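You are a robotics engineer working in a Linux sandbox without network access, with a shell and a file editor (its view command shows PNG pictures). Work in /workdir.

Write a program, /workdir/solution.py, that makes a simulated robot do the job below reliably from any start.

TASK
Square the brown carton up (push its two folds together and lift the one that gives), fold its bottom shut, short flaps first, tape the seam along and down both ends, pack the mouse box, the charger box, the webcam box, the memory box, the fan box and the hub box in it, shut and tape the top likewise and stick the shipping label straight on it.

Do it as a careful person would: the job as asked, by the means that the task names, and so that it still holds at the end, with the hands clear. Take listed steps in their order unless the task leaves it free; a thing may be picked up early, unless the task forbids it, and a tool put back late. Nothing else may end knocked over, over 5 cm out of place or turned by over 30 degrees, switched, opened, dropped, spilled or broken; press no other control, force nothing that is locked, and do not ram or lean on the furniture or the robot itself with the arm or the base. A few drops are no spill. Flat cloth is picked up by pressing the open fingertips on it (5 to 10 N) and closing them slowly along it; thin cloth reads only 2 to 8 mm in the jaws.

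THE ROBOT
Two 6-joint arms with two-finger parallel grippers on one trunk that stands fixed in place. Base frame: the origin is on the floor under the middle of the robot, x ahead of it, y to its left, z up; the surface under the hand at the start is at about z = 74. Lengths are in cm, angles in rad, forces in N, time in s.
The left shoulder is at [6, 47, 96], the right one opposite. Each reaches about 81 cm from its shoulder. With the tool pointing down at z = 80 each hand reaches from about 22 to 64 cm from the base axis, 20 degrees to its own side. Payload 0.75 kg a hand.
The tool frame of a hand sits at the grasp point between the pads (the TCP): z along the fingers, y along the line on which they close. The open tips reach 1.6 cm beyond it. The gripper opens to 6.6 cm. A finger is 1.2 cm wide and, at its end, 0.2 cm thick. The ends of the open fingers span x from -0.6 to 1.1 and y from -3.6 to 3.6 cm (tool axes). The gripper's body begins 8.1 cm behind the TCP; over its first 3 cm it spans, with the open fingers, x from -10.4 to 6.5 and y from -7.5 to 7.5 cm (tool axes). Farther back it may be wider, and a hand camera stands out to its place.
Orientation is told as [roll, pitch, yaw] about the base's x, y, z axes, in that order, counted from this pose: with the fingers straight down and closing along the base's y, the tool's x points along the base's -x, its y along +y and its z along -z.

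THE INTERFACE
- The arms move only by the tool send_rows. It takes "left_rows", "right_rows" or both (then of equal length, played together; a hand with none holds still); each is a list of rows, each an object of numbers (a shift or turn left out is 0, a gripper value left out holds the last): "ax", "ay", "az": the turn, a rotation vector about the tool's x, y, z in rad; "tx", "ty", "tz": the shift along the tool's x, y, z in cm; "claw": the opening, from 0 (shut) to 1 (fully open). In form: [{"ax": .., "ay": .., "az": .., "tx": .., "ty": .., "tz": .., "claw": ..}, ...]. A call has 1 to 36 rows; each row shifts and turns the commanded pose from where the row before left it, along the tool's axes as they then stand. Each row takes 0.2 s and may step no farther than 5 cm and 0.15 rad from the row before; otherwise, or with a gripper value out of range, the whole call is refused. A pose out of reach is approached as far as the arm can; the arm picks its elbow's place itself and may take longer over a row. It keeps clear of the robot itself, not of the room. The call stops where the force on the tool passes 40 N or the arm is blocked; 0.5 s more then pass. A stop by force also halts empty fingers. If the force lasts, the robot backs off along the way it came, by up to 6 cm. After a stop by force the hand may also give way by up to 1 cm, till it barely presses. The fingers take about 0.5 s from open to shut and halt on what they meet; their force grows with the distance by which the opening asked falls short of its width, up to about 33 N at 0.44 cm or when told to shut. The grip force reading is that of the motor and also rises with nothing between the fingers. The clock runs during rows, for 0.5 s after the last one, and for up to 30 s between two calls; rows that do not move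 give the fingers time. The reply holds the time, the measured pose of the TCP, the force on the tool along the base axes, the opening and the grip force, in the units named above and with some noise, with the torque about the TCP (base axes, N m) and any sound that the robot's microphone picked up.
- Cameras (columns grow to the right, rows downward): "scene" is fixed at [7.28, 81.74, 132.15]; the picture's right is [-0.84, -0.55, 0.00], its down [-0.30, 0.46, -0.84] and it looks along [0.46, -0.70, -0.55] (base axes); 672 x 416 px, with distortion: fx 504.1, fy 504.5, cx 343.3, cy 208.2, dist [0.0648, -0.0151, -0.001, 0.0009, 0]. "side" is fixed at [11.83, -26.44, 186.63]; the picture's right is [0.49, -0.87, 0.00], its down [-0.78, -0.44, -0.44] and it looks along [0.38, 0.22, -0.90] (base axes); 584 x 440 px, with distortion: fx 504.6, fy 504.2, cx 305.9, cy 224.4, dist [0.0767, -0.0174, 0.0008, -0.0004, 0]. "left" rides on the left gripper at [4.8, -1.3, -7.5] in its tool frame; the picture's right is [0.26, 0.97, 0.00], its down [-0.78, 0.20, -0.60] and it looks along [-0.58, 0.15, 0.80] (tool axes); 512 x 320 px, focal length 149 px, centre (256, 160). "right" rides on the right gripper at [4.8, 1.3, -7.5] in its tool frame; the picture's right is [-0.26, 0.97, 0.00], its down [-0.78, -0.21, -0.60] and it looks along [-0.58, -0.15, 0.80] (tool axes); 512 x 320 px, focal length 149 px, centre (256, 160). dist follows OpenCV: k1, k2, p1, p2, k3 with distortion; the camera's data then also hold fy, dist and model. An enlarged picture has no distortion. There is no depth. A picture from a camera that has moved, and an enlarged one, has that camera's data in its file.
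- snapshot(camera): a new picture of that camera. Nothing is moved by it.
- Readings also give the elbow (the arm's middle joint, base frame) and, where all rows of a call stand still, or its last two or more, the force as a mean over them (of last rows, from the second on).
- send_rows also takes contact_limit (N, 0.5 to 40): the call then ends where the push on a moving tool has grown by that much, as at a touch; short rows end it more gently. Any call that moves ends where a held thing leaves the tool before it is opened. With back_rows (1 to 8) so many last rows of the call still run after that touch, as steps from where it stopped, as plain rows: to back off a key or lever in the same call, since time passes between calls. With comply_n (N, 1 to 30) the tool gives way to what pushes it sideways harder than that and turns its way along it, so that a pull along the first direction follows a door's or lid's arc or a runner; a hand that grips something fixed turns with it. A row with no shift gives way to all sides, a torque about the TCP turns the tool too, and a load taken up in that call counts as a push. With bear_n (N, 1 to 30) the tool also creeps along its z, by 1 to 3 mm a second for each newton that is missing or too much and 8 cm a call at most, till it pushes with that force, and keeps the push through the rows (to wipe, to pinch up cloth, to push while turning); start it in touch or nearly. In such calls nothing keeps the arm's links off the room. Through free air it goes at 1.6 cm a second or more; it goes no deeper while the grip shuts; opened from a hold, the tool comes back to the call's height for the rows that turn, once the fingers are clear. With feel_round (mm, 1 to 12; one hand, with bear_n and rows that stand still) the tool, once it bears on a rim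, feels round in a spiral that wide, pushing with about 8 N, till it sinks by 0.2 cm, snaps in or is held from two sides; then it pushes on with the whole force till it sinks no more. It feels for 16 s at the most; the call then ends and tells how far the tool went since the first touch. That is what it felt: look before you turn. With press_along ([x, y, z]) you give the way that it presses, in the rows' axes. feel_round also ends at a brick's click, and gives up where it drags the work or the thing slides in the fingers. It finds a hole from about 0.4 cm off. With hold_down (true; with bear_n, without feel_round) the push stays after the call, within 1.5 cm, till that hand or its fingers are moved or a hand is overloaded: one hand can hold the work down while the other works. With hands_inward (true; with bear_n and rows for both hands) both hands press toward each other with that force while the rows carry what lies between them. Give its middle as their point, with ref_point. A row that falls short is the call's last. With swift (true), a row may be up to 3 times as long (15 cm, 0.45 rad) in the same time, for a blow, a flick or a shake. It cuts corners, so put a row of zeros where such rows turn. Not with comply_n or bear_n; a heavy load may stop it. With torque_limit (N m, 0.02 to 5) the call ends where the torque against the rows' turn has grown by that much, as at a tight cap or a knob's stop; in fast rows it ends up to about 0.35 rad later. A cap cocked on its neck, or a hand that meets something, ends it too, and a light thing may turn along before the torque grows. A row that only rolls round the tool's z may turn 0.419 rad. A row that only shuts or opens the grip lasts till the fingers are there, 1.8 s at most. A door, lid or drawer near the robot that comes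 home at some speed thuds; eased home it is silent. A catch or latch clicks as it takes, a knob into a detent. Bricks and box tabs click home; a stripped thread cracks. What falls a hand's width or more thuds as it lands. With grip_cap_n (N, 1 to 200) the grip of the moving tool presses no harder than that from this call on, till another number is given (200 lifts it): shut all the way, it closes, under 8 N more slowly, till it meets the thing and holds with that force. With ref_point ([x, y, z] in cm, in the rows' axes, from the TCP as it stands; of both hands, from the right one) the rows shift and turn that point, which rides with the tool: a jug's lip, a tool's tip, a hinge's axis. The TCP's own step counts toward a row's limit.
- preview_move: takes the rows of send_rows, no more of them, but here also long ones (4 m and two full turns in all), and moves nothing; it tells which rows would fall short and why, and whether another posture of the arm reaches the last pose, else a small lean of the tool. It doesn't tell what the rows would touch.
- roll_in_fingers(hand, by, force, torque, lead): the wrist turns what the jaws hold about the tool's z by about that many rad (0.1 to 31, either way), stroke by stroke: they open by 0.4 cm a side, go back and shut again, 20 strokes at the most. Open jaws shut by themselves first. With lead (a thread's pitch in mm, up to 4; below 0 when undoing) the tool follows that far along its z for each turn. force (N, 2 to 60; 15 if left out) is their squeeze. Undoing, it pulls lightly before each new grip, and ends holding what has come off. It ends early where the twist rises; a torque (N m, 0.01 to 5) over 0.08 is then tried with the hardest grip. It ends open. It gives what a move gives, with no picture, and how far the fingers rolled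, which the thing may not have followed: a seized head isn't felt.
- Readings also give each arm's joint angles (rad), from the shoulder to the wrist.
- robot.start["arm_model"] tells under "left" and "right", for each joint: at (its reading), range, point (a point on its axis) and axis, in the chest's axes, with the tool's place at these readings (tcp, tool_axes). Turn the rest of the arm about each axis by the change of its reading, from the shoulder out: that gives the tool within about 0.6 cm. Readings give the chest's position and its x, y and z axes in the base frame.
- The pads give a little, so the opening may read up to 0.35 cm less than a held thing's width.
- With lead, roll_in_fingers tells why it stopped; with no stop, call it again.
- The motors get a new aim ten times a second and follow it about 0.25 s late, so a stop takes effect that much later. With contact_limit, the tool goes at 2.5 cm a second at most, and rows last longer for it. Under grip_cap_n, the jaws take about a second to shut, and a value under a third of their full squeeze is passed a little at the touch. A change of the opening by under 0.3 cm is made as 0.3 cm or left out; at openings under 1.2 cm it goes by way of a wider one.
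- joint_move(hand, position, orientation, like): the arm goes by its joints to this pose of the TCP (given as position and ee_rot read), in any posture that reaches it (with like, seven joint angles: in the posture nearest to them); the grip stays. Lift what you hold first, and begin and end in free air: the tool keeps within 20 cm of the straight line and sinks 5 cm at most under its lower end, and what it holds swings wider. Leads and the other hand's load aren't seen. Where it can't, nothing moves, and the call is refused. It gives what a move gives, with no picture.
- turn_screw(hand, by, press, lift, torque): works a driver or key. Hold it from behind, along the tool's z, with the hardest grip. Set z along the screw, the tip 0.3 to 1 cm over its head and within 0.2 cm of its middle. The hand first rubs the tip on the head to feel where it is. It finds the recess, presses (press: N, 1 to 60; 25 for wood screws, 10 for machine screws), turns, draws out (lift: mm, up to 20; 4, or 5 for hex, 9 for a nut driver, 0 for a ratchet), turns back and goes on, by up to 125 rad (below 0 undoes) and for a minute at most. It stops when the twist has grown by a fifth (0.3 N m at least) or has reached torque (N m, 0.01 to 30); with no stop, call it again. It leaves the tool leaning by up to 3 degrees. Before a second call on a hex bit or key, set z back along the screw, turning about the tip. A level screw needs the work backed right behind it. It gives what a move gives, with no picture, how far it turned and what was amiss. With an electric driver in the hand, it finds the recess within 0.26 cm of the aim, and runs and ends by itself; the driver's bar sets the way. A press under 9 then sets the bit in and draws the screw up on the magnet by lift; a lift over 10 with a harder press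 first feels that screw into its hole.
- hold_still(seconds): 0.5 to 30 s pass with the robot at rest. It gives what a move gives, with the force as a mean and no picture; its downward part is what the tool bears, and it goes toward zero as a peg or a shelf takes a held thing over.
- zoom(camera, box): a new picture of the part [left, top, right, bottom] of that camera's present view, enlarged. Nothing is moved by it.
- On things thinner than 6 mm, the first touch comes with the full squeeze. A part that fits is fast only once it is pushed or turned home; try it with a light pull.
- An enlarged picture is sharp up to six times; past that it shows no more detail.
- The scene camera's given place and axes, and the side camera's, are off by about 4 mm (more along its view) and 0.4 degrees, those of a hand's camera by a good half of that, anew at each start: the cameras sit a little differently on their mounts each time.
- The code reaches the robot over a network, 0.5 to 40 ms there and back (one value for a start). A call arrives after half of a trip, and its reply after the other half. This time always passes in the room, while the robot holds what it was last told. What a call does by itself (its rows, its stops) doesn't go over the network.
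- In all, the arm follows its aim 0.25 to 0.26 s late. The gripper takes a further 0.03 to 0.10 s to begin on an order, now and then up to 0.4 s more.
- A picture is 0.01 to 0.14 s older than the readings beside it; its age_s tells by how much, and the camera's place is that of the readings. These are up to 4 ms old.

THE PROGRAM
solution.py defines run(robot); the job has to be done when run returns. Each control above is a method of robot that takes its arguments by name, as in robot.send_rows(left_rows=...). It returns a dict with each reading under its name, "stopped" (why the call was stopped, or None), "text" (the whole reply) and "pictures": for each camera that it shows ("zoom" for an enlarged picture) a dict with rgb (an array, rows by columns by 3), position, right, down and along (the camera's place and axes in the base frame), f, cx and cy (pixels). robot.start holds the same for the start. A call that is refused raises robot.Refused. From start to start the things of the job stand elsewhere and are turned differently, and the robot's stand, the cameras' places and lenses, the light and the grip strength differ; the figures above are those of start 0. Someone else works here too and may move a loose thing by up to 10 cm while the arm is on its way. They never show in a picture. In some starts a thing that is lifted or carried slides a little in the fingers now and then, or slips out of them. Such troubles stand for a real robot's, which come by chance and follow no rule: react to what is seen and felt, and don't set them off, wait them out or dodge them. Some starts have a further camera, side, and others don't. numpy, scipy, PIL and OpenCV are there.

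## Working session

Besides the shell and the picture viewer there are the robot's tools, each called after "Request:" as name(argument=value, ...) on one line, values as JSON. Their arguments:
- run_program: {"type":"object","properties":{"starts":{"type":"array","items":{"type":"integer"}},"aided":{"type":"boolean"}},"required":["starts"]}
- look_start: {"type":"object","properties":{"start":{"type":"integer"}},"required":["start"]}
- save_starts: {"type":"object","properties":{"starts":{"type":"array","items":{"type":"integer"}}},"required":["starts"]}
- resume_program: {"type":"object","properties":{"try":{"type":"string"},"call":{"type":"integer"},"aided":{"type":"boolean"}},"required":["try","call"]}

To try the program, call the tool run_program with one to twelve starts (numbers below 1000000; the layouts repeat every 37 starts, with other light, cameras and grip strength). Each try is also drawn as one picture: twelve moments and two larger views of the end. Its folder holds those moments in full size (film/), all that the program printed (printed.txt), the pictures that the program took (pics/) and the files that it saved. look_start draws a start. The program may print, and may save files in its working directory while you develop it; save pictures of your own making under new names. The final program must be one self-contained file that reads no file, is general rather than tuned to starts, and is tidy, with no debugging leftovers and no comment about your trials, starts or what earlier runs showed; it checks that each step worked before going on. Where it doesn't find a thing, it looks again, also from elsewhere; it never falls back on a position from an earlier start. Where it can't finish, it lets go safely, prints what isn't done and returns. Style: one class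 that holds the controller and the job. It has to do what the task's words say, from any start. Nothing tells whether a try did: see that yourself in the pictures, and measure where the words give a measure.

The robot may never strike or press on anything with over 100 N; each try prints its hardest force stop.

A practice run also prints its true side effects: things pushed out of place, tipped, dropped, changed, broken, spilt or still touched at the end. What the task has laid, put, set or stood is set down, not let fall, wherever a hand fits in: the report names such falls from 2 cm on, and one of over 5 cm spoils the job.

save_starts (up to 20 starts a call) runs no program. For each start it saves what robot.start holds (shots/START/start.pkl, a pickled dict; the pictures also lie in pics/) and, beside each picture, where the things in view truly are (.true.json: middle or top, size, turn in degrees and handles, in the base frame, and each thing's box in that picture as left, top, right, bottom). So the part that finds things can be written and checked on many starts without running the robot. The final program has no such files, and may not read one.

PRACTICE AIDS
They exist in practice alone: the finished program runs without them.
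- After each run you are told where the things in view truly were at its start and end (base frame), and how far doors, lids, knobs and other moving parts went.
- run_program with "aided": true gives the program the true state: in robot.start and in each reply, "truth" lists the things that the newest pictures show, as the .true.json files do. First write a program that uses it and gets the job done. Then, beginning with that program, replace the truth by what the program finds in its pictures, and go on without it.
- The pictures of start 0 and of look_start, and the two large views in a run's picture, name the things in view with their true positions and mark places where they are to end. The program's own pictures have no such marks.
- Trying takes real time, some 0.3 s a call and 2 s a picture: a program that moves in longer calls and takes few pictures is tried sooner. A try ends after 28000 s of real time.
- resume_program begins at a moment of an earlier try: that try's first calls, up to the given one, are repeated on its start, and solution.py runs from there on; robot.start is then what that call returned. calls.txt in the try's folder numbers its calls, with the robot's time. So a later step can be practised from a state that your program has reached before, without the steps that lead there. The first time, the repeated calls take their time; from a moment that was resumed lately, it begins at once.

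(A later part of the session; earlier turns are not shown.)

Request:
run_program(starts=[27,25,14,18,20,22,12,10], aided=true)

```text
start 27: the program ran to its end; ended at 1138 s after 763 calls; force stops 0; side effects: parcel label is still touched; picture: runs/093_start27/film.png
truly, at the start (base frame, cm): mouse box middle [43.1, 37.3, 75.9], turned -93.0 degrees; brown carton inside top [43.8, 14.4, 82.3], turned -78.0 degrees; charger box middle [50.4, 46.7, 75.7], turned 59.0 degrees; webcam box middle [46.0, 56.5, 76.3], turned 66.0 degrees; memory box middle [67.8, 45.5, 75.0], turned 128.0 degrees; fan box middle [59.8, 35.7, 75.2], turned 112.0 degrees; hub box middle [65.3, 21.3, 75.2], turned -141.0 degrees; shipping label middle [54.1, -37.0, 81.5], turned -103.0 degrees; brown carton back bottom flap middle [42.7, -2.3, 75.1], turned to 0.0 degrees (shut 90.0, open 0.0); brown carton front bottom flap middle [39.3, 13.4, 74.2], turned to 0.0 degrees (shut 90.0, open 0.0); brown carton right bottom flap middle [43.8, -5.1, 74.5], turned to -0.0 degrees (shut 90.0, open 0.0); brown carton left bottom flap middle [39.0, 16.4, 74.8], turned to 0.0 degrees (shut 90.0, open 0.0); brown carton back wall middle [51.6, -0.3, 75.1], turned to 178.0 degrees (shut 90.0, open 0.0); brown carton right wall middle [52.3, -3.2, 74.5], turned to 2.0 degrees (shut 90.0, open 0.0); brown carton left wall middle [47.5, 18.3, 74.8], turned to 2.0 degrees (shut 90.0, open 0.0); brown carton back top flap middle [60.6, 1.7, 75.1], turned to 0.0 degrees (shut 90.0, open 0.0)
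truly, at the end (base frame, cm): brown carton middle [38.1, -12.9, 79.2], turned -180.0 degrees; mouse box middle [38.1, -7.6, 76.2], turned 0.0 degrees; brown carton inside top [38.1, -4.7, 74.8], turned -180.0 degrees; charger box middle [38.0, -7.1, 79.8], turned -180.0 degrees; webcam box middle [38.1, 0.3, 77.0], turned -88.0 degrees; memory box middle [31.5, -6.1, 75.7], turned -179.0 degrees; fan box middle [44.9, -8.8, 75.9], turned -179.0 degrees; hub box middle [43.7, -1.7, 75.9], turned -5.0 degrees; shipping label middle [25.1, -53.5, 102.0], turned 162.0 degrees; label feeder middle [56.6, -37.6, 77.7], turned -103.0 degrees
truly, parts that move: brown carton back bottom flap turns from 90 (shut) to 0 (open) degrees: 0 at the start, -2.9 to 90.3 on the way, 90 at the end; brown carton front bottom flap turns from 90 (shut) to 0 (open) degrees: 0 at the start, -1 to 90.3 on the way, 90 at the end; brown carton right bottom flap turns from 90 (shut) to 0 (open) degrees: -0 at the start, -0 to 142 on the way, 89.7 at the end; brown carton left bottom flap turns from 90 (shut) to 0 (open) degrees: 0 at the start, 0 to 143.1 on the way, 89.7 at the end; brown carton back wall turns from 90 (shut) to 0 (open) degrees: 178 at the start, 45 to 178 on the way, 90.3 at the end; brown carton right wall turns from 90 (shut) to 0 (open) degrees: 2 at the start, 2 to 135 on the way, 89.7 at the end; brown carton left wall turns from 90 (shut) to 0 (open) degrees: 2 at the start, 2 to 97.6 on the way, 89.7 at the end; brown carton back top flap turns from 90 (shut) to 0 (open) degrees: 0 at the start, -151.5 to 90.3 on the way, 90.3 at the end
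Trouble: the arm does not get past its straight wrist
Trouble: the arm does not get past its straight wrist
Trouble: the arm does not get past its straight wrist
Trouble: the arm does not get past its straight wrist
Not done: lay it on the carton; press it down; take the hands away

start 25: the program ran to its end; ended at 1164 s after 772 calls; force stops 1, the hardest at 40 N; side effects: none; picture: runs/093_start25/film.png
truly, at the start (base frame, cm): brown carton middle [47.7, -1.1, 74.2], turned -126.0 degrees; mouse box middle [32.9, 21.8, 75.9], turned -117.0 degrees; brown carton inside top [44.1, 1.6, 82.3], turned -126.0 degrees; charger box middle [50.4, 19.6, 75.7], turned 179.0 degrees; webcam box middle [43.9, 42.6, 76.3], turned 122.0 degrees; memory box middle [49.4, 32.9, 75.0], turned 66.0 degrees; fan box middle [31.1, 32.1, 75.2], turned 94.0 degrees; hub box middle [68.3, 30.4, 75.2], turned 167.0 degrees; shipping label middle [59.0, -46.9, 81.5], turned -102.0 degrees; brown carton back bottom flap middle [30.9, -8.5, 75.1], turned to 0.0 degrees (shut 90.0, open 0.0); brown carton back wall middle [38.2, -14.0, 75.1], turned to 178.0 degrees (shut 90.0, open 0.0); brown carton right bottom flap middle [29.4, -11.2, 74.5], turned to -0.0 degrees (shut 90.0, open 0.0); brown carton back top flap middle [45.6, -19.4, 75.1], turned to 0.0 degrees (shut 90.0, open 0.0); brown carton front bottom flap middle [40.4, 4.3, 74.2], turned to 0.0 degrees (shut 90.0, open 0.0); brown carton left bottom flap middle [42.5, 6.5, 74.8], turned to 0.0 degrees (shut 90.0, open 0.0); brown carton left wall middle [49.5, 1.3, 74.8], turned to 2.0 degrees (shut 90.0, open 0.0)
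truly, at the end (base frame, cm): brown carton middle [37.3, -13.4, 79.2], turned 179.0 degrees; mouse box middle [37.2, -8.1, 76.2], turned -1.0 degrees; brown carton inside top [37.5, -5.2, 74.8], turned 179.0 degrees; charger box middle [37.4, -7.9, 79.8], turned -1.0 degrees; webcam box middle [37.7, -0.3, 77.0], turned -90.0 degrees; memory box middle [31.2, -6.5, 75.7], turned 179.0 degrees; fan box middle [44.2, -9.2, 75.9], turned 179.0 degrees; hub box middle [43.4, -2.1, 75.9], turned -4.0 degrees; shipping label middle [37.7, -9.3, 84.5], turned -91.0 degrees; red tape gun middle [47.2, -30.2, 76.9], turned 4.0 degrees; label feeder middle [61.6, -47.4, 77.7], turned -102.0 degrees
truly, parts that move: brown carton back bottom flap turns from 90 (shut) to 0 (open) degrees: 0 at the start, -2.5 to 90.3 on the way, 90 at the end; brown carton back wall turns from 90 (shut) to 0 (open) degrees: 178 at the start, 45 to 178 on the way, 90 at the end; brown carton right bottom flap turns from 90 (shut) to 0 (open) degrees: -0 at the start, -0 to 140.6 on the way, 89.7 at the end; brown carton back top flap turns from 90 (shut) to 0 (open) degrees: 0 at the start, -152.3 to 90.3 on the way, 90.1 at the end; brown carton front bottom flap turns from 90 (shut) to 0 (open) degrees: 0 at the start, -1.3 to 90.3 on the way, 90 at the end; brown carton left bottom flap turns from 90 (shut) to 0 (open) degrees: 0 at the start, 0 to 142 on the way, 89.7 at the end; brown carton left wall turns from 90 (shut) to 0 (open) degrees: 2 at the start, 2 to 98.8 on the way, 90 at the end; brown carton left top flap turns from 90 (shut) to 0 (open) degrees: 0 at the start, 0 to 144.3 on the way, 89.9 at the end
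Trouble: the arm stopped short (stopped in row 8 (right hand): the force on the tool passed its limit at 40 N (the readings are from after the stop); the commanded pose is now the measured one)

start 14: the program ran to its end; ended at 1107 s after 734 calls; force stops 0; side effects: parcel label is still touched; picture: runs/093_start14/film.png
truly, at the start (base frame, cm): brown carton middle [47.0, 4.5, 74.2], turned -83.0 degrees; mouse box middle [38.3, 47.8, 75.9], turned 64.0 degrees; brown carton inside top [42.6, 4.0, 82.3], turned -83.0 degrees; charger box middle [60.6, 35.9, 75.7], turned -113.0 degrees; webcam box middle [57.0, 26.3, 76.3], turned -121.0 degrees; memory box middle [46.4, 36.6, 75.0], turned 88.0 degrees; fan box middle [43.7, 20.8, 75.2], turned -85.0 degrees; hub box middle [35.7, 27.0, 75.2], turned -25.0 degrees; shipping label middle [59.3, -50.2, 81.5], turned -117.0 degrees; brown carton back bottom flap middle [39.8, -12.5, 75.1], turned to 0.0 degrees (shut 90.0, open 0.0); brown carton front bottom flap middle [37.9, 3.4, 74.2], turned to 0.0 degrees (shut 90.0, open 0.0); brown carton left bottom flap middle [38.0, 6.5, 74.8], turned to 0.0 degrees (shut 90.0, open 0.0); brown carton back wall middle [48.8, -11.4, 75.1], turned to 178.0 degrees (shut 90.0, open 0.0); brown carton left wall middle [46.7, 7.5, 74.8], turned to 2.0 degrees (shut 90.0, open 0.0); brown carton left top flap middle [55.4, 8.4, 74.8], turned to 0.0 degrees (shut 90.0, open 0.0); brown carton back top flap middle [57.9, -10.4, 75.1], turned to 0.0 degrees (shut 90.0, open 0.0)
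truly, at the end (base frame, cm): brown carton middle [38.5, -13.0, 79.2], turned 180.0 degrees; mouse box middle [38.4, -7.8, 76.2], turned -179.0 degrees; brown carton inside top [38.5, -4.8, 74.8], turned 180.0 degrees; charger box middle [38.3, -7.9, 79.8], turned 0.0 degrees; webcam box middle [38.7, 0.1, 77.0], turned 90.0 degrees; memory box middle [32.1, -6.2, 75.7], turned -179.0 degrees; fan box middle [45.2, -8.7, 75.9], turned 91.0 degrees; hub box middle [44.3, -1.6, 75.9], turned -2.0 degrees; shipping label middle [28.6, -68.5, 142.3], turned -175.0 degrees
truly, parts that move: brown carton back bottom flap turns from 90 (shut) to 0 (open) degrees: 0 at the start, -2.5 to 90.3 on the way, 90 at the end; brown carton front bottom flap turns from 90 (shut) to 0 (open) degrees: 0 at the start, -0.7 to 90.3 on the way, 90 at the end; brown carton left bottom flap turns from 90 (shut) to 0 (open) degrees: 0 at the start, 0 to 142.6 on the way, 89.7 at the end; brown carton back wall turns from 90 (shut) to 0 (open) degrees: 178 at the start, 45 to 178 on the way, 90.7 at the end; brown carton left wall turns from 90 (shut) to 0 (open) degrees: 2 at the start, 2 to 98.4 on the way, 89.3 at the end; brown carton left top flap turns from 90 (shut) to 0 (open) degrees: 0 at the start, 0 to 143.9 on the way, 90 at the end; brown carton back top flap turns from 90 (shut) to 0 (open) degrees: 0 at the start, -150.8 to 90.3 on the way, 90.3 at the end; brown carton front top flap turns from 90 (shut) to 0 (open) degrees: 0 at the start, -154.4 to 90.3 on the way, 90.2 at the end
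Trouble: the arm does not get past its straight wrist
Trouble: the arm does not get past its straight wrist
Trouble: the arm does not get past its straight wrist
Trouble: the arm does not get past its straight wrist
Trouble: the arm does not get past its straight wrist
Not done: lay it on the carton; press it down; take the hands away

start 18: the program ran to its end; ended at 1185 s after 788 calls; force stops 0; side effects: none; picture: runs/093_start18/film.png
truly, at the start (base frame, cm): brown carton middle [39.7, 4.2, 74.2], turned -82.0 degrees; mouse box middle [33.6, 25.1, 75.9], turned -134.0 degrees; brown carton inside top [35.2, 3.5, 82.3], turned -82.0 degrees; charger box middle [67.0, 28.7, 75.7], turned 20.0 degrees; webcam box middle [54.6, 21.1, 76.3], turned 82.0 degrees; memory box middle [36.2, 38.2, 75.0], turned 90.0 degrees; fan box middle [52.5, 29.7, 75.2], turned 177.0 degrees; hub box middle [44.5, 24.7, 75.2], turned 158.0 degrees; shipping label middle [54.1, -50.1, 81.5], turned -54.0 degrees; brown carton back bottom flap middle [32.8, -12.9, 75.1], turned to 0.0 degrees (shut 90.0, open 0.0); brown carton back wall middle [41.9, -11.7, 75.1], turned to 178.0 degrees (shut 90.0, open 0.0); brown carton front bottom flap middle [30.6, 2.9, 74.2], turned to 0.0 degrees (shut 90.0, open 0.0); brown carton left bottom flap middle [30.6, 5.9, 74.8], turned to 0.0 degrees (shut 90.0, open 0.0); brown carton back top flap middle [50.9, -10.4, 75.1], turned to 0.0 degrees (shut 90.0, open 0.0); brown carton left wall middle [39.2, 7.2, 74.8], turned to 2.0 degrees (shut 90.0, open 0.0); brown carton left top flap middle [47.9, 8.4, 74.8], turned to 0.0 degrees (shut 90.0, open 0.0)
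truly, at the end (base frame, cm): brown carton middle [38.0, -12.5, 79.2], turned -180.0 degrees; mouse box middle [38.0, -7.2, 76.2], turned 0.0 degrees; brown carton inside top [38.0, -4.3, 74.8], turned -180.0 degrees; charger box middle [37.8, -6.9, 79.8], turned -180.0 degrees; webcam box middle [38.0, 0.5, 77.0], turned -90.0 degrees; memory box middle [31.5, -5.8, 75.7], turned 180.0 degrees; fan box middle [44.6, -7.6, 75.9], turned 179.0 degrees; hub box middle [43.5, -1.0, 75.9], turned 176.0 degrees; shipping label middle [38.2, -8.5, 84.5], turned -90.0 degrees; label feeder middle [56.2, -48.6, 77.7], turned -54.0 degrees; red tape gun middle [43.4, -30.8, 76.9], turned 6.0 degrees
truly, parts that move: brown carton back bottom flap turns from 90 (shut) to 0 (open) degrees: 0 at the start, -10.5 to 90.3 on the way, 90 at the end; brown carton back wall turns from 90 (shut) to 0 (open) degrees: 178 at the start, 45 to 178 on the way, 90.1 at the end; brown carton front bottom flap turns from 90 (shut) to 0 (open) degrees: 0 at the start, -1.1 to 90.3 on the way, 90 at the end; brown carton left bottom flap turns from 90 (shut) to 0 (open) degrees: 0 at the start, 0 to 141.6 on the way, 89.7 at the end; brown carton back top flap turns from 90 (shut) to 0 (open) degrees: 0 at the start, -151.4 to 90.3 on the way, 90.2 at the end; brown carton left wall turns from 90 (shut) to 0 (open) degrees: 2 at the start, 2 to 92.2 on the way, 89.9 at the end; brown carton left top flap turns from 90 (shut) to 0 (open) degrees: 0 at the start, 0 to 146.1 on the way, 90 at the end; brown carton front top flap turns from 90 (shut) to 0 (open) degrees: 0 at the start, -154.3 to 90.3 on the way, 90.2 at the end
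Trouble: the arm stopped short (stopped in row 3 (left hand): the held thing left the tool; the commanded pose is now the measured one)
Trouble: the arm stopped short (stopped in row 10 (left hand): the held thing left the tool; the commanded pose is now the measured one)

start 20: the program ran to its end; ended at 1189 s after 798 calls; force stops 0; side effects: none; picture: runs/093_start20/film.png
truly, at the start (base frame, cm): brown carton middle [44.6, 18.7, 74.2], turned -95.0 degrees; mouse box middle [31.9, 41.3, 75.9], turned -144.0 degrees; brown carton inside top [40.2, 19.1, 82.3], turned -95.0 degrees; charger box middle [34.3, 55.1, 75.7], turned -114.0 degrees; webcam box middle [65.0, 35.7, 76.3], turned 151.0 degrees; memory box middle [52.9, 51.4, 75.0], turned -70.0 degrees; fan box middle [48.2, 37.6, 75.2], turned 77.0 degrees; hub box middle [63.6, 14.7, 75.2], turned -59.0 degrees; shipping label middle [47.0, -41.0, 81.5], turned -63.0 degrees; brown carton back bottom flap middle [34.1, 3.6, 75.1], turned to 0.0 degrees (shut 90.0, open 0.0); brown carton back wall middle [43.2, 2.8, 75.1], turned to 178.0 degrees (shut 90.0, open 0.0); brown carton front bottom flap middle [35.5, 19.5, 74.2], turned to 0.0 degrees (shut 90.0, open 0.0); brown carton left bottom flap middle [36.2, 22.5, 74.8], turned to 0.0 degrees (shut 90.0, open 0.0); brown carton back top flap middle [52.3, 2.0, 75.1], turned to 0.0 degrees (shut 90.0, open 0.0); brown carton left wall middle [44.9, 21.7, 74.8], turned to 2.0 degrees (shut 90.0, open 0.0); brown carton front top flap middle [53.7, 17.9, 74.2], turned to 0.0 degrees (shut 90.0, open 0.0)
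truly, at the end (base frame, cm): brown carton middle [37.3, -12.5, 79.2], turned 179.0 degrees; mouse box middle [37.3, -7.3, 76.2], turned -1.0 degrees; charger box middle [37.4, -6.6, 79.8], turned -1.0 degrees; webcam box middle [37.5, 0.9, 77.0], turned -91.0 degrees; memory box middle [30.8, -5.8, 75.7], turned 1.0 degrees; fan box middle [44.3, -8.2, 75.9], turned 89.0 degrees; hub box middle [43.3, -1.0, 75.9], turned -2.0 degrees; shipping label middle [37.4, -8.3, 84.5], turned -89.0 degrees; label feeder middle [49.3, -39.8, 77.7], turned -63.0 degrees
truly, parts that move: brown carton back bottom flap turns from 90 (shut) to 0 (open) degrees: 0 at the start, -3.3 to 90.3 on the way, 90 at the end; brown carton back wall turns from 90 (shut) to 0 (open) degrees: 178 at the start, 45 to 178 on the way, 90.3 at the end; brown carton front bottom flap turns from 90 (shut) to 0 (open) degrees: 0 at the start, -0.5 to 90.3 on the way, 90 at the end; brown carton left bottom flap turns from 90 (shut) to 0 (open) degrees: 0 at the start, 0 to 142.2 on the way, 89.7 at the end; brown carton back top flap turns from 90 (shut) to 0 (open) degrees: 0 at the start, -148.5 to 90.3 on the way, 90.1 at the end; brown carton left wall turns from 90 (shut) to 0 (open) degrees: 2 at the start, 2 to 100 on the way, 89.7 at the end; brown carton front top flap turns from 90 (shut) to 0 (open) degrees: 0 at the start, -152.5 to 90.3 on the way, 90.2 at the end; brown carton left top flap turns from 90 (shut) to 0 (open) degrees: 0 at the start, 0 to 143.2 on the way, 89.9 at the end
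Trouble: the arm stopped short (stopped in row 3 (left hand): the held thing left the tool; the commanded pose is now the measured one)

start 22: the program ran to its end; ended at 1191 s after 789 calls; force stops 0; side effects: none; picture: runs/093_start22/film.png
truly, at the start (base frame, cm): mouse box middle [38.1, 36.1, 75.9], turned -75.0 degrees; brown carton inside top [38.5, -2.0, 82.3], turned -90.0 degrees; charger box middle [31.3, 15.4, 75.7], turned 94.0 degrees; webcam box middle [64.8, 10.8, 76.3], turned -74.0 degrees; memory box middle [55.9, 32.7, 75.0], turned -70.0 degrees; fan box middle [50.2, 18.0, 75.2], turned -156.0 degrees; hub box middle [63.0, 23.4, 75.2], turned -169.0 degrees; shipping label middle [53.5, -52.5, 81.5], turned -90.0 degrees; brown carton back bottom flap middle [33.9, -18.0, 75.1], turned to 0.0 degrees (shut 90.0, open 0.0); brown carton back wall middle [43.0, -18.0, 75.1], turned to 178.0 degrees (shut 90.0, open 0.0); brown carton front bottom flap middle [33.9, -2.0, 74.2], turned to 0.0 degrees (shut 90.0, open 0.0); brown carton right bottom flap middle [34.3, -21.0, 74.5], turned to -0.0 degrees (shut 90.0, open 0.0); brown carton left bottom flap middle [34.3, 1.0, 74.8], turned to 0.0 degrees (shut 90.0, open 0.0); brown carton right wall middle [43.0, -21.0, 74.5], turned to 2.0 degrees (shut 90.0, open 0.0); brown carton left wall middle [43.0, 1.0, 74.8], turned to 2.0 degrees (shut 90.0, open 0.0); brown carton back top flap middle [52.1, -18.0, 75.1], turned to 0.0 degrees (shut 90.0, open 0.0)
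truly, at the end (base frame, cm): brown carton middle [38.6, -13.6, 79.2], turned 180.0 degrees; mouse box middle [38.5, -8.1, 76.2], turned 1.0 degrees; brown carton inside top [38.7, -5.5, 74.8], turned 180.0 degrees; charger box middle [38.7, -8.1, 79.8], turned -179.0 degrees; webcam box middle [39.1, -0.2, 76.8], turned 86.0 degrees; memory box middle [31.8, -6.6, 75.7], turned 0.0 degrees; fan box middle [45.6, -9.4, 75.9], turned 180.0 degrees; hub box middle [44.7, -2.3, 75.9], turned 177.0 degrees; shipping label middle [38.9, -9.4, 84.5], turned -89.0 degrees; red tape gun middle [45.1, -37.4, 76.9], turned 1.0 degrees; label feeder middle [56.1, -52.5, 77.7], turned -90.0 degrees
truly, parts that move: brown carton back bottom flap turns from 90 (shut) to 0 (open) degrees: 0 at the start, -2.8 to 90.3 on the way, 90 at the end; brown carton back wall turns from 90 (shut) to 0 (open) degrees: 178 at the start, 45 to 178 on the way, 90.3 at the end; brown carton front bottom flap turns from 90 (shut) to 0 (open) degrees: 0 at the start, -0.9 to 90.3 on the way, 90 at the end; brown carton right bottom flap turns from 90 (shut) to 0 (open) degrees: -0 at the start, -0 to 141 on the way, 89.7 at the end; brown carton left bottom flap turns from 90 (shut) to 0 (open) degrees: 0 at the start, 0 to 142.4 on the way, 89.7 at the end; brown carton right wall turns from 90 (shut) to 0 (open) degrees: 2 at the start, 2 to 135 on the way, 89.7 at the end; brown carton left wall turns from 90 (shut) to 0 (open) degrees: 2 at the start, 2 to 99.9 on the way, 89.7 at the end; brown carton back top flap turns from 90 (shut) to 0 (open) degrees: 0 at the start, -151.7 to 90.3 on the way, 90.2 at the end
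Trouble: the webcam box is not in the fingers

start 12: the program ran to its end; ended at 1122 s after 765 calls; force stops 0; side effects: none; picture: runs/093_start12/film.png
truly, at the start (base frame, cm): brown carton middle [42.7, 14.2, 74.2], turned -79.0 degrees; mouse box middle [45.2, 34.8, 75.9], turned -5.0 degrees; brown carton inside top [38.3, 13.4, 82.3], turned -79.0 degrees; charger box middle [37.0, 39.4, 75.7], turned 168.0 degrees; webcam box middle [60.9, 26.9, 76.3], turned 173.0 degrees; memory box middle [56.4, 44.4, 75.0], turned 91.0 degrees; fan box middle [64.3, 8.5, 75.2], turned 72.0 degrees; hub box middle [50.3, 56.2, 75.2], turned 157.0 degrees; shipping label middle [57.4, -37.9, 81.5], turned -97.0 degrees; brown carton back bottom flap middle [36.8, -3.2, 75.1], turned to 0.0 degrees (shut 90.0, open 0.0); brown carton front bottom flap middle [33.7, 12.5, 74.2], turned to 0.0 degrees (shut 90.0, open 0.0); brown carton left bottom flap middle [33.6, 15.5, 74.8], turned to 0.0 degrees (shut 90.0, open 0.0); brown carton back wall middle [45.8, -1.5, 75.1], turned to 178.0 degrees (shut 90.0, open 0.0); brown carton left wall middle [42.1, 17.2, 74.8], turned to 2.0 degrees (shut 90.0, open 0.0); brown carton back top flap middle [54.7, 0.3, 75.1], turned to 0.0 degrees (shut 90.0, open 0.0); brown carton front top flap middle [51.7, 16.0, 74.2], turned to 0.0 degrees (shut 90.0, open 0.0)
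truly, at the end (base frame, cm): brown carton middle [37.4, -11.6, 79.2], turned 178.0 degrees; mouse box middle [37.3, -6.5, 76.2], turned 178.0 degrees; brown carton inside top [37.6, -3.5, 74.8], turned 178.0 degrees; charger box middle [37.5, -5.8, 79.8], turned 178.0 degrees; webcam box middle [37.9, 1.5, 77.0], turned -88.0 degrees; memory box middle [31.3, -4.6, 75.7], turned -3.0 degrees; fan box middle [44.3, -7.6, 75.9], turned 89.0 degrees; hub box middle [43.5, -0.3, 75.9], turned 178.0 degrees; shipping label middle [37.4, -7.5, 84.5], turned -91.0 degrees
truly, parts that move: brown carton back bottom flap turns from 90 (shut) to 0 (open) degrees: 0 at the start, -2.9 to 90.3 on the way, 90 at the end; brown carton front bottom flap turns from 90 (shut) to 0 (open) degrees: 0 at the start, -1.1 to 90.3 on the way, 90 at the end; brown carton left bottom flap turns from 90 (shut) to 0 (open) degrees: 0 at the start, 0 to 142.2 on the way, 89.7 at the end; brown carton back wall turns from 90 (shut) to 0 (open) degrees: 178 at the start, 45 to 178 on the way, 90.7 at the end; brown carton left wall turns from 90 (shut) to 0 (open) degrees: 2 at the start, 2 to 99.4 on the way, 89.3 at the end; brown carton back top flap turns from 90 (shut) to 0 (open) degrees: 0 at the start, -150.7 to 89.7 on the way, 89.6 at the end; brown carton front top flap turns from 90 (shut) to 0 (open) degrees: 0 at the start, -155 to 90.3 on the way, 89.5 at the end; brown carton left top flap turns from 90 (shut) to 0 (open) degrees: 0 at the start, 0 to 145.3 on the way, 89.7 at the end

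start 10: the program ran to its end; ended at 1148 s after 763 calls; force stops 0; side effects: none; picture: runs/093_start10/film.png
truly, at the start (base frame, cm): brown carton middle [41.1, 10.6, 74.2], turned -91.0 degrees; mouse box middle [70.8, 46.6, 75.9], turned 119.0 degrees; brown carton inside top [36.6, 10.7, 82.3], turned -91.0 degrees; charger box middle [42.2, 31.9, 75.7], turned 55.0 degrees; webcam box middle [52.8, 47.9, 76.3], turned -32.0 degrees; memory box middle [36.9, 43.9, 75.0], turned -102.0 degrees; fan box middle [61.3, 27.3, 75.2], turned -67.0 degrees; hub box middle [70.7, 33.9, 75.2], turned 109.0 degrees; shipping label middle [62.4, -37.4, 81.5], turned -89.0 degrees; brown carton back bottom flap middle [31.7, -5.3, 75.1], turned to 0.0 degrees (shut 90.0, open 0.0); brown carton back wall middle [40.9, -5.4, 75.1], turned to 178.0 degrees (shut 90.0, open 0.0); brown carton front bottom flap middle [31.9, 10.7, 74.2], turned to 0.0 degrees (shut 90.0, open 0.0); brown carton left bottom flap middle [32.4, 13.7, 74.8], turned to 0.0 degrees (shut 90.0, open 0.0); brown carton left wall middle [41.1, 13.6, 74.8], turned to 2.0 degrees (shut 90.0, open 0.0); brown carton back top flap middle [50.0, -5.5, 75.1], turned to 0.0 degrees (shut 90.0, open 0.0); brown carton front top flap middle [50.2, 10.5, 74.2], turned to 0.0 degrees (shut 90.0, open 0.0)
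truly, at the end (base frame, cm): brown carton middle [37.4, -12.0, 79.2], turned 180.0 degrees; mouse box middle [37.1, -6.7, 76.2], turned -180.0 degrees; brown carton inside top [37.4, -3.8, 74.8], turned 180.0 degrees; charger box middle [37.4, -6.3, 79.8], turned 180.0 degrees; webcam box middle [37.6, 1.1, 77.0], turned 92.0 degrees; memory box middle [31.1, -5.2, 75.7], turned 179.0 degrees; fan box middle [44.5, -7.6, 75.9], turned 89.0 degrees; hub box middle [43.2, -0.6, 75.9], turned 175.0 degrees; shipping label middle [37.6, -7.6, 84.5], turned -90.0 degrees
truly, parts that move: brown carton back bottom flap turns from 90 (shut) to 0 (open) degrees: 0 at the start, -2.6 to 90.3 on the way, 90 at the end; brown carton back wall turns from 90 (shut) to 0 (open) degrees: 178 at the start, 45 to 178 on the way, 90.2 at the end; brown carton front bottom flap turns from 90 (shut) to 0 (open) degrees: 0 at the start, -0.5 to 90.3 on the way, 90 at the end; brown carton left bottom flap turns from 90 (shut) to 0 (open) degrees: 0 at the start, 0 to 141.7 on the way, 89.7 at the end; brown carton left wall turns from 90 (shut) to 0 (open) degrees: 2 at the start, 2 to 135 on the way, 89.8 at the end; brown carton back top flap turns from 90 (shut) to 0 (open) degrees: 0 at the start, -151.7 to 90.3 on the way, 90.2 at the end; brown carton front top flap turns from 90 (shut) to 0 (open) degrees: 0 at the start, -153 to 90.3 on the way, 90.2 at the end; brown carton left top flap turns from 90 (shut) to 0 (open) degrees: 0 at the start, 0 to 146 on the way, 89.9 at the end
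```

```bash
cd /workdir && for s in 27 14; do echo == $s; sed -n '/STEP 17/,$p' runs/093_start$s/log.txt | cut -c1-190 | head -22; done; for s in 25 18 20 22; do echo == $s; grep -E 'ERROR|STOPPED|REFUSED' runs/093_start$s/log.txt | grep ERROR | sed -E 's/RuntimeError\(.*\) \[/[/' | cut -c1-200; done; grep -h 'tape \[' runs/093*/log.txt | cut -c1-120; grep -n -B1 -A12 'def at_label' p/d_poses.py; grep -A3 '^PEELING\|^LAYING' p/d_poses.py
```

```text
== 27
STEP 17 peel the label off  call 713 t 1068 real 811
    . 714 t1071 r [ 46.3 -53.6  93.9] lag[-0.1  0.2 -0.2] F[-0. -1.  3.] w2.96 travel:1075 approach:1086 hover:1185
    . 716 t1074 r [ 44.9 -35.8  89.3] lag[-0.   0.   0.1] F[1. 0. 4.] w2.96 travel:1075 approach:1086 hover:1185
   719 spot feeder feeder [ 54.2  -36.89  81.5 ] yaw -13.6 q0.93 c0.63 moved 0.0 | err [0.1  0.11 0.  ] -0.6 | hover:1186 peel_label:1898
    . 720 t1076 r [ 46.2 -36.   82.5] lag[ 0.3 -0.   0.3] F[-2. -0.  4.] w2.96 peel_label:1899
    . 721 t1077 r [ 46.  -36.1  82.1] lag[ 0.1 -0.1 -0.1] F[1. 0. 3.] w2.96 settle:972 peel_label:1900
    . 722 t1078 r [ 49.  -36.8  82.1] lag[ 0.2 -0.1 -0. ] F[-3.  1.  3.] w2.96 peel_label:1901
    . 723 t1079 r [ 48.7 -36.6  82.1] lag[-0.1  0.1 -0.1] F[0. 0. 2.] w2.96 settle:972 peel_label:1902
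    . 724 t1080 r [ 48.8 -36.7  82.2] lag[-0.   0.1  0. ] F[ 3.  0. -2.] w2.96 settle:972 peel_label:1902
    . 725 t1081 r [ 49.  -36.5  83.4] lag[0.2 0.2 1.2] F[-5. -2. 11.] w0.04 grip:944 peel_label:1903
    . 726 t1087 r [ 52.8 -37.6  94.7] lag[ 0.1  0.1 -0.4] F[-0. -0. -4.] w0.00 peel_label:1904
   728 MISS feeder feeder [ 54.27 -36.88  81.5 ] yaw -13.4 q0.60 c0.01 moved 0.1 | err [-2.63  1.02 -9.4 ] 1.6 | peel_label:1905
STEP 18 lay it on the carton  call 728 t 1087 real 820
   730 spot carton crate [38.18 -4.57 79.2 ] yaw 0.2 [-0. 90. 90. 91. 90.] q0.78 c0.56 moved 0.0 | err [0.13 0.18 0.  ] 0.2 bat=90 frb=90 frt=90 leb=90 let=90 lew=90 | lay_label:1911
    . 731 t1090 r [ 45.9 -27.5  90.4] lag[-0.1  0.1 -0.2] F[ 6.  0. -2.] w0.00 travel:1075 approach:1086 lay_label:1914
  REFUSED joint_move it found no way there; nothing moved
ERROR 18 731 RuntimeError('the arm does not get past its straight wrist') ['lay_label:1914', 'approach:1086', 'travel:1077', 'pass_straight_wrist:1069']
RECOVER 731
    . 732 t1091 l [ 28.7  54.2 111.8] lag[-0.1  0.2  0.1] F[-4. -2. -4.] w0.00 back_off:1964 free_hand:1979 recover:1986
    . 733 t1093 l [ 28.7  54.1 120.8] lag[-0.1  0.   0.1] F[-4. -1. -5.] w0.00 back_off:1964 free_hand:1979 recover:1986
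    . 734 t1095 r [ 43.2 -29.9  95.2] lag[-0.1 -0.1  1.2] F[ 5.  2. -3.] w0.04 back_off:1964 free_hand:1979 recover:1986
    . 735 t1097 r [ 40.5 -32.1 102.8] lag[-0.1  0.   1.2] F[ 1.  2. -5.] w0.04 back_off:1964 free_hand:1979 recover:1986
== 14
STEP 17 peel the label off  call 689 t 1045 real 768
    . 690 t1048 r [ 46.2 -61.1  95.4] lag[-0.1  0.1 -0.2] F[1. 0. 2.] w2.97 travel:1075 approach:1086 hover:1185
    . 692 t1051 r [ 50.3 -47.   89.1] lag[-0.   0.1 -0. ] F[1. 1. 2.] w2.97 travel:1075 approach:1086 hover:1185
   695 spot feeder feeder [ 59.06 -50.36  81.5 ] yaw -27.3 q0.99 c0.65 moved 0.0 | err [-0.24 -0.16  0.  ] -0.3 | hover:1186 peel_label:1898
    . 696 t1053 r [ 51.5 -47.8  82.3] lag[ 0.3 -0.2  0.1] F[-3.  1.  3.] w2.97 peel_label:1899
    . 697 t1054 r [ 51.2 -47.5  82.2] lag[ 0.   0.1 -0. ] F[ 1. -0.  2.] w2.97 settle:972 peel_label:1900
    . 698 t1055 r [ 54.  -49.   82.2] lag[ 0.1 -0.1  0.1] F[-3.  2.  3.] w2.97 peel_label:1901
    . 699 t1056 r [ 54.4 -49.2  83.2] lag[ 0.5 -0.3  1.1] F[-13.   1.  13.] w0.03 grip:944 peel_label:1903
    . 700 t1062 r [ 57.4 -50.8  95.1] lag[ 0.  -0.1 -0.1] F[-0. -0. -3.] w0.03 peel_label:1904
   702 MISS feeder feeder [ 59.16 -50.37  81.5 ] yaw -27.9 q0.60 c-0.02 moved 0.1 | err [ -2.34   1.23 -10.  ] 1.1 | peel_label:1905
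STEP 18 lay it on the carton  call 702 t 1062 real 776
   704 spot carton crate [38.28 -4.91 79.2 ] yaw -0.4 [-1. 90. 90. 89. 91.] q0.70 c0.60 moved 0.0 | err [-0.19 -0.06  0.  ] -0.4 frb=90 frt=90 lew=89 | lay_label:1911
    . 705 t1065 r [ 51.  -33.1  91. ] lag[-0.1 -0.1 -0.2] F[ 5. -0. -2.] w0.03 travel:1075 approach:1086 lay_label:1914
  REFUSED joint_move it found no way there; nothing moved
ERROR 18 705 RuntimeError('the arm does not get past its straight wrist') ['lay_label:1914', 'approach:1086', 'travel:1077', 'pass_straight_wrist:1069']
RECOVER 705
    . 706 t1066 l [ 28.4  53.9 111.7] lag[-0.2  0.1  0.1] F[-5.  0. -5.] w0.00 back_off:1964 free_hand:1979 recover:1986
    . 707 t1068 l [ 28.6  54.  120.6] lag[-0.2  0.1  0.1] F[-5. -1. -5.] w0.00 back_off:1964 free_hand:1979 recover:1986
    . 708 t1070 r [ 47.9 -34.8  96. ] lag[-0.   0.1  1.5] F[ 6.  2. -2.] w0.03 back_off:1964 free_hand:1979 recover:1986
    . 709 t1072 r [ 44.6 -36.6 103.5] lag[-0.3  0.1  1.5] F[ 1.  0. -4.] w0.03 back_off:1964 free_hand:1979 recover:1986
    . 710 t1074 l [ 28.2  54.  106.8] lag[-0.2  0.1  0.3] F[4. 2. 3.] w0.00 travel:1075 park:1090 recover:1987
    . 711 t1075 r [ 48.8 -39.6 109.4] lag[-0.5 -0.   1.6] F[ 0.  1. -3.] w0.03 travel:1075 park:1090 recover:1987
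== 25
ERROR 2 163 ['square_up:1533', 'break_open:1501', 'move:1004']
== 18
ERROR 1 78 ['make_room:1392', 'move_box:1383', 'take_box:1356', 'move:1004']
ERROR 1 127 ['make_room:1392', 'move_box:1384', 'set_box_down:1368', 'approach:1086', 'travel:1075']
== 20
ERROR 12 552 ['pack:1409', 'take_box:1356', 'move:1004']
== 22
ERROR 1 133 ['make_room:1392', 'move_box:1383', 'take_box:1352']
   tape [0.14 0.15 0.15 0.41 0.38 0.39 0.3  0.29 0.27 0.27 0.26 0.27 0.29 0.32 0.34 0.35 0.36 0.21]
   tape [0.21 0.2  0.2  0.39 0.36 0.32 0.3  0.29 0.28 0.27 0.26 0.27 0.29 0.31 0.34 0.35 0.35 0.29]
   tape [0.09 0.09 0.13 0.38 0.37 0.37 0.29 0.26 0.25 0.24 0.23 0.24 0.27 0.3  0.32 0.34 0.35 0.36]
   tape [0.18 0.17 0.18 0.4  0.37 0.35 0.29 0.28 0.27 0.27 0.27 0.28 0.28 0.31 0.34 0.35 0.36 0.37]
   tape [0.18 0.18 0.17 0.4  0.39 0.4  0.29 0.27 0.27 0.26 0.27 0.29 0.31 0.34 0.36 0.37 0.38 0.39]
   tape [0.17 0.17 0.19 0.42 0.39 0.37 0.28 0.26 0.26 0.26 0.26 0.28 0.3  0.32 0.34 0.34 0.35 0.36]
   tape [0.18 0.19 0.2  0.38 0.38 0.38 0.31 0.31 0.32 0.31 0.32 0.31 0.32 0.33 0.33 0.35 0.36 0.38]
   tape [0.22 0.22 0.23 0.41 0.38 0.35 0.33 0.32 0.34 0.32 0.33 0.33 0.32 0.33 0.34 0.35 0.36 0.38]
   tape [0.15 0.15 0.13 0.38 0.38 0.38 0.28 0.25 0.25 0.25 0.25 0.27 0.28 0.32 0.33 0.35 0.36 0.38]
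   tape [0.2  0.2  0.2  0.4  0.36 0.35 0.3  0.3  0.3  0.31 0.3  0.31 0.3  0.31 0.33 0.34 0.36 0.37]
   tape [0.19 0.2  0.19 0.38 0.37 0.38 0.27 0.25 0.23 0.22 0.21 0.23 0.26 0.3  0.31 0.33 0.35 0.36]
   tape [0.22 0.21 0.22 0.38 0.35 0.34 0.3  0.3  0.32 0.3  0.3  0.3  0.29 0.3  0.31 0.31 0.34 0.35]
   tape [0.15 0.12 0.12 0.4  0.39 0.39 0.29 0.29 0.29 0.29 0.29 0.3  0.3  0.31 0.31 0.33 0.34 0.35]
   tape [0.12 0.16 0.19 0.42 0.38 0.36 0.32 0.3  0.32 0.31 0.31 0.32 0.31 0.32 0.32 0.31 0.34 0.34]
   tape [0.1  0.1  0.13 0.38 0.37 0.37 0.28 0.28 0.3  0.29 0.29 0.29 0.3  0.3  0.3  0.32 0.33 0.35]
   tape [0.17 0.16 0.17 0.4  0.36 0.34 0.33 0.32 0.34 0.32 0.32 0.32 0.32 0.32 0.32 0.31 0.34 0.35]
106-
107:def at_label(point, swing):
108-    """Fingers above and below the near end of a label."""
109-    axes = axes_from(mix(AHEAD, -UP, .6), -ACROSS) @ turn(ACROSS * swing)
110-    return point - TIP * axes[:, 2], axes
111-
112-
113-def gripping(size, flip, lift, shift, tilt=0., roll=0., skew=0.):
114-    """Fingers round a box, and their opening; None if they do not fit it so."""
115-    across = size[(flip + 1) % 2]
116-    need = across / np.cos(skew) + 1.3 * abs(np.tan(skew)) + 1.6 * abs(np.tan(roll))
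117-    axes = turn(UP * (flip * SQUARE + skew)) @ turn(AHEAD * roll) @ turn(ACROSS * tilt) @ DOWNWARD
118-    opening = min(FULL_OPENING, need + 1.8)
119-    height = max(lift, .35 + .6 * abs(axes[2, 0]) + opening / 2 * abs(axes[2, 1]), size[2] - 2.2)
PEELING = [vec(along - 4.3, 0, rise) for along, rise in ((-4, 7), (-3, 0), (0, 0), (0, 1.1), (.7, 3), (2.5, 7), (4, 13))]
LAYING = [LABEL_EDGE + radius * mix(-AHEAD, UP, np.radians(angle))
          for angle, radius in ((65, 15), (55, 12), (47, 9.8), (35, 9.8), (22, 9.7), (11.5, 9.5))]
```

```bash
cd /workdir && ls && wc -l p/* && cat build | head -60
```

```text
__pycache__
an1.py
an1b.py
an2.py
an3.py
an4.py
an5.py
build
cal.py
cal2.py
cal3.py
camerr.py
des2.py
design.py
dev.py
dry.py
dry2.py
dryall
gg.py
grasp.py
job.py
kin.py
lay.py
lays.py
lg
lib0.py
ln
log.txt
m.py
mkx.py
mont.py
off.py
ortho.py
p
pics
px
reach.py
runs
s_flap.py
s_tape.py
s_turn.py
shots
sl
sm
solution.py
st
start0
sub.py
t1.py
t2.py
t_cal.py
t_col.py
t_sur.py
t_tab.py
tail.py
tl
tm
tr.py
tr2.py
v
x
   248 p/a_geo.py
    75 p/b_things.py
   336 p/c_see.py
   153 p/d_poses.py
   278 p/e_arms.py
   164 p/f_look.py
   755 p/g_job.py
  2009 total
#!/usr/bin/env python3
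"""./build [final] [run=069_start4 from=3] [to=5] [keep=1] [stop=N] [pre=code]"""
import sys,glob,pickle,re
src=''.join(open(f).read().rstrip('\n')+'\n\n\n' for f in sorted(glob.glob('/workdir/p/[a-z]_*.py')))
src=re.sub(r'\n\n\n(    # -----)',r'\n\n\1',src).rstrip('\n')+'\n'
O={}
for a in sys.argv[1:]:
    k,_,v=a.partition('='); O[k]=int(v) if v.isdigit() else v
if 'final' not in O:
    if 'run' in O:
        O['state']='/workdir/runs/%s/s%d.pkl'%(O['run'],O['from']); print('resume',O['run'],'call',pickle.load(open(O['state'],'rb'))[1])
    if 'tries' in O: src=re.sub(r'RETRIES = \d+','RETRIES = %d'%O['tries'],src)
    src+=open('/workdir/tail.py').read()+'OPT = %r\n'%O
compile(src,'solution.py','exec'); open('/workdir/solution.py','w').write(src)
```

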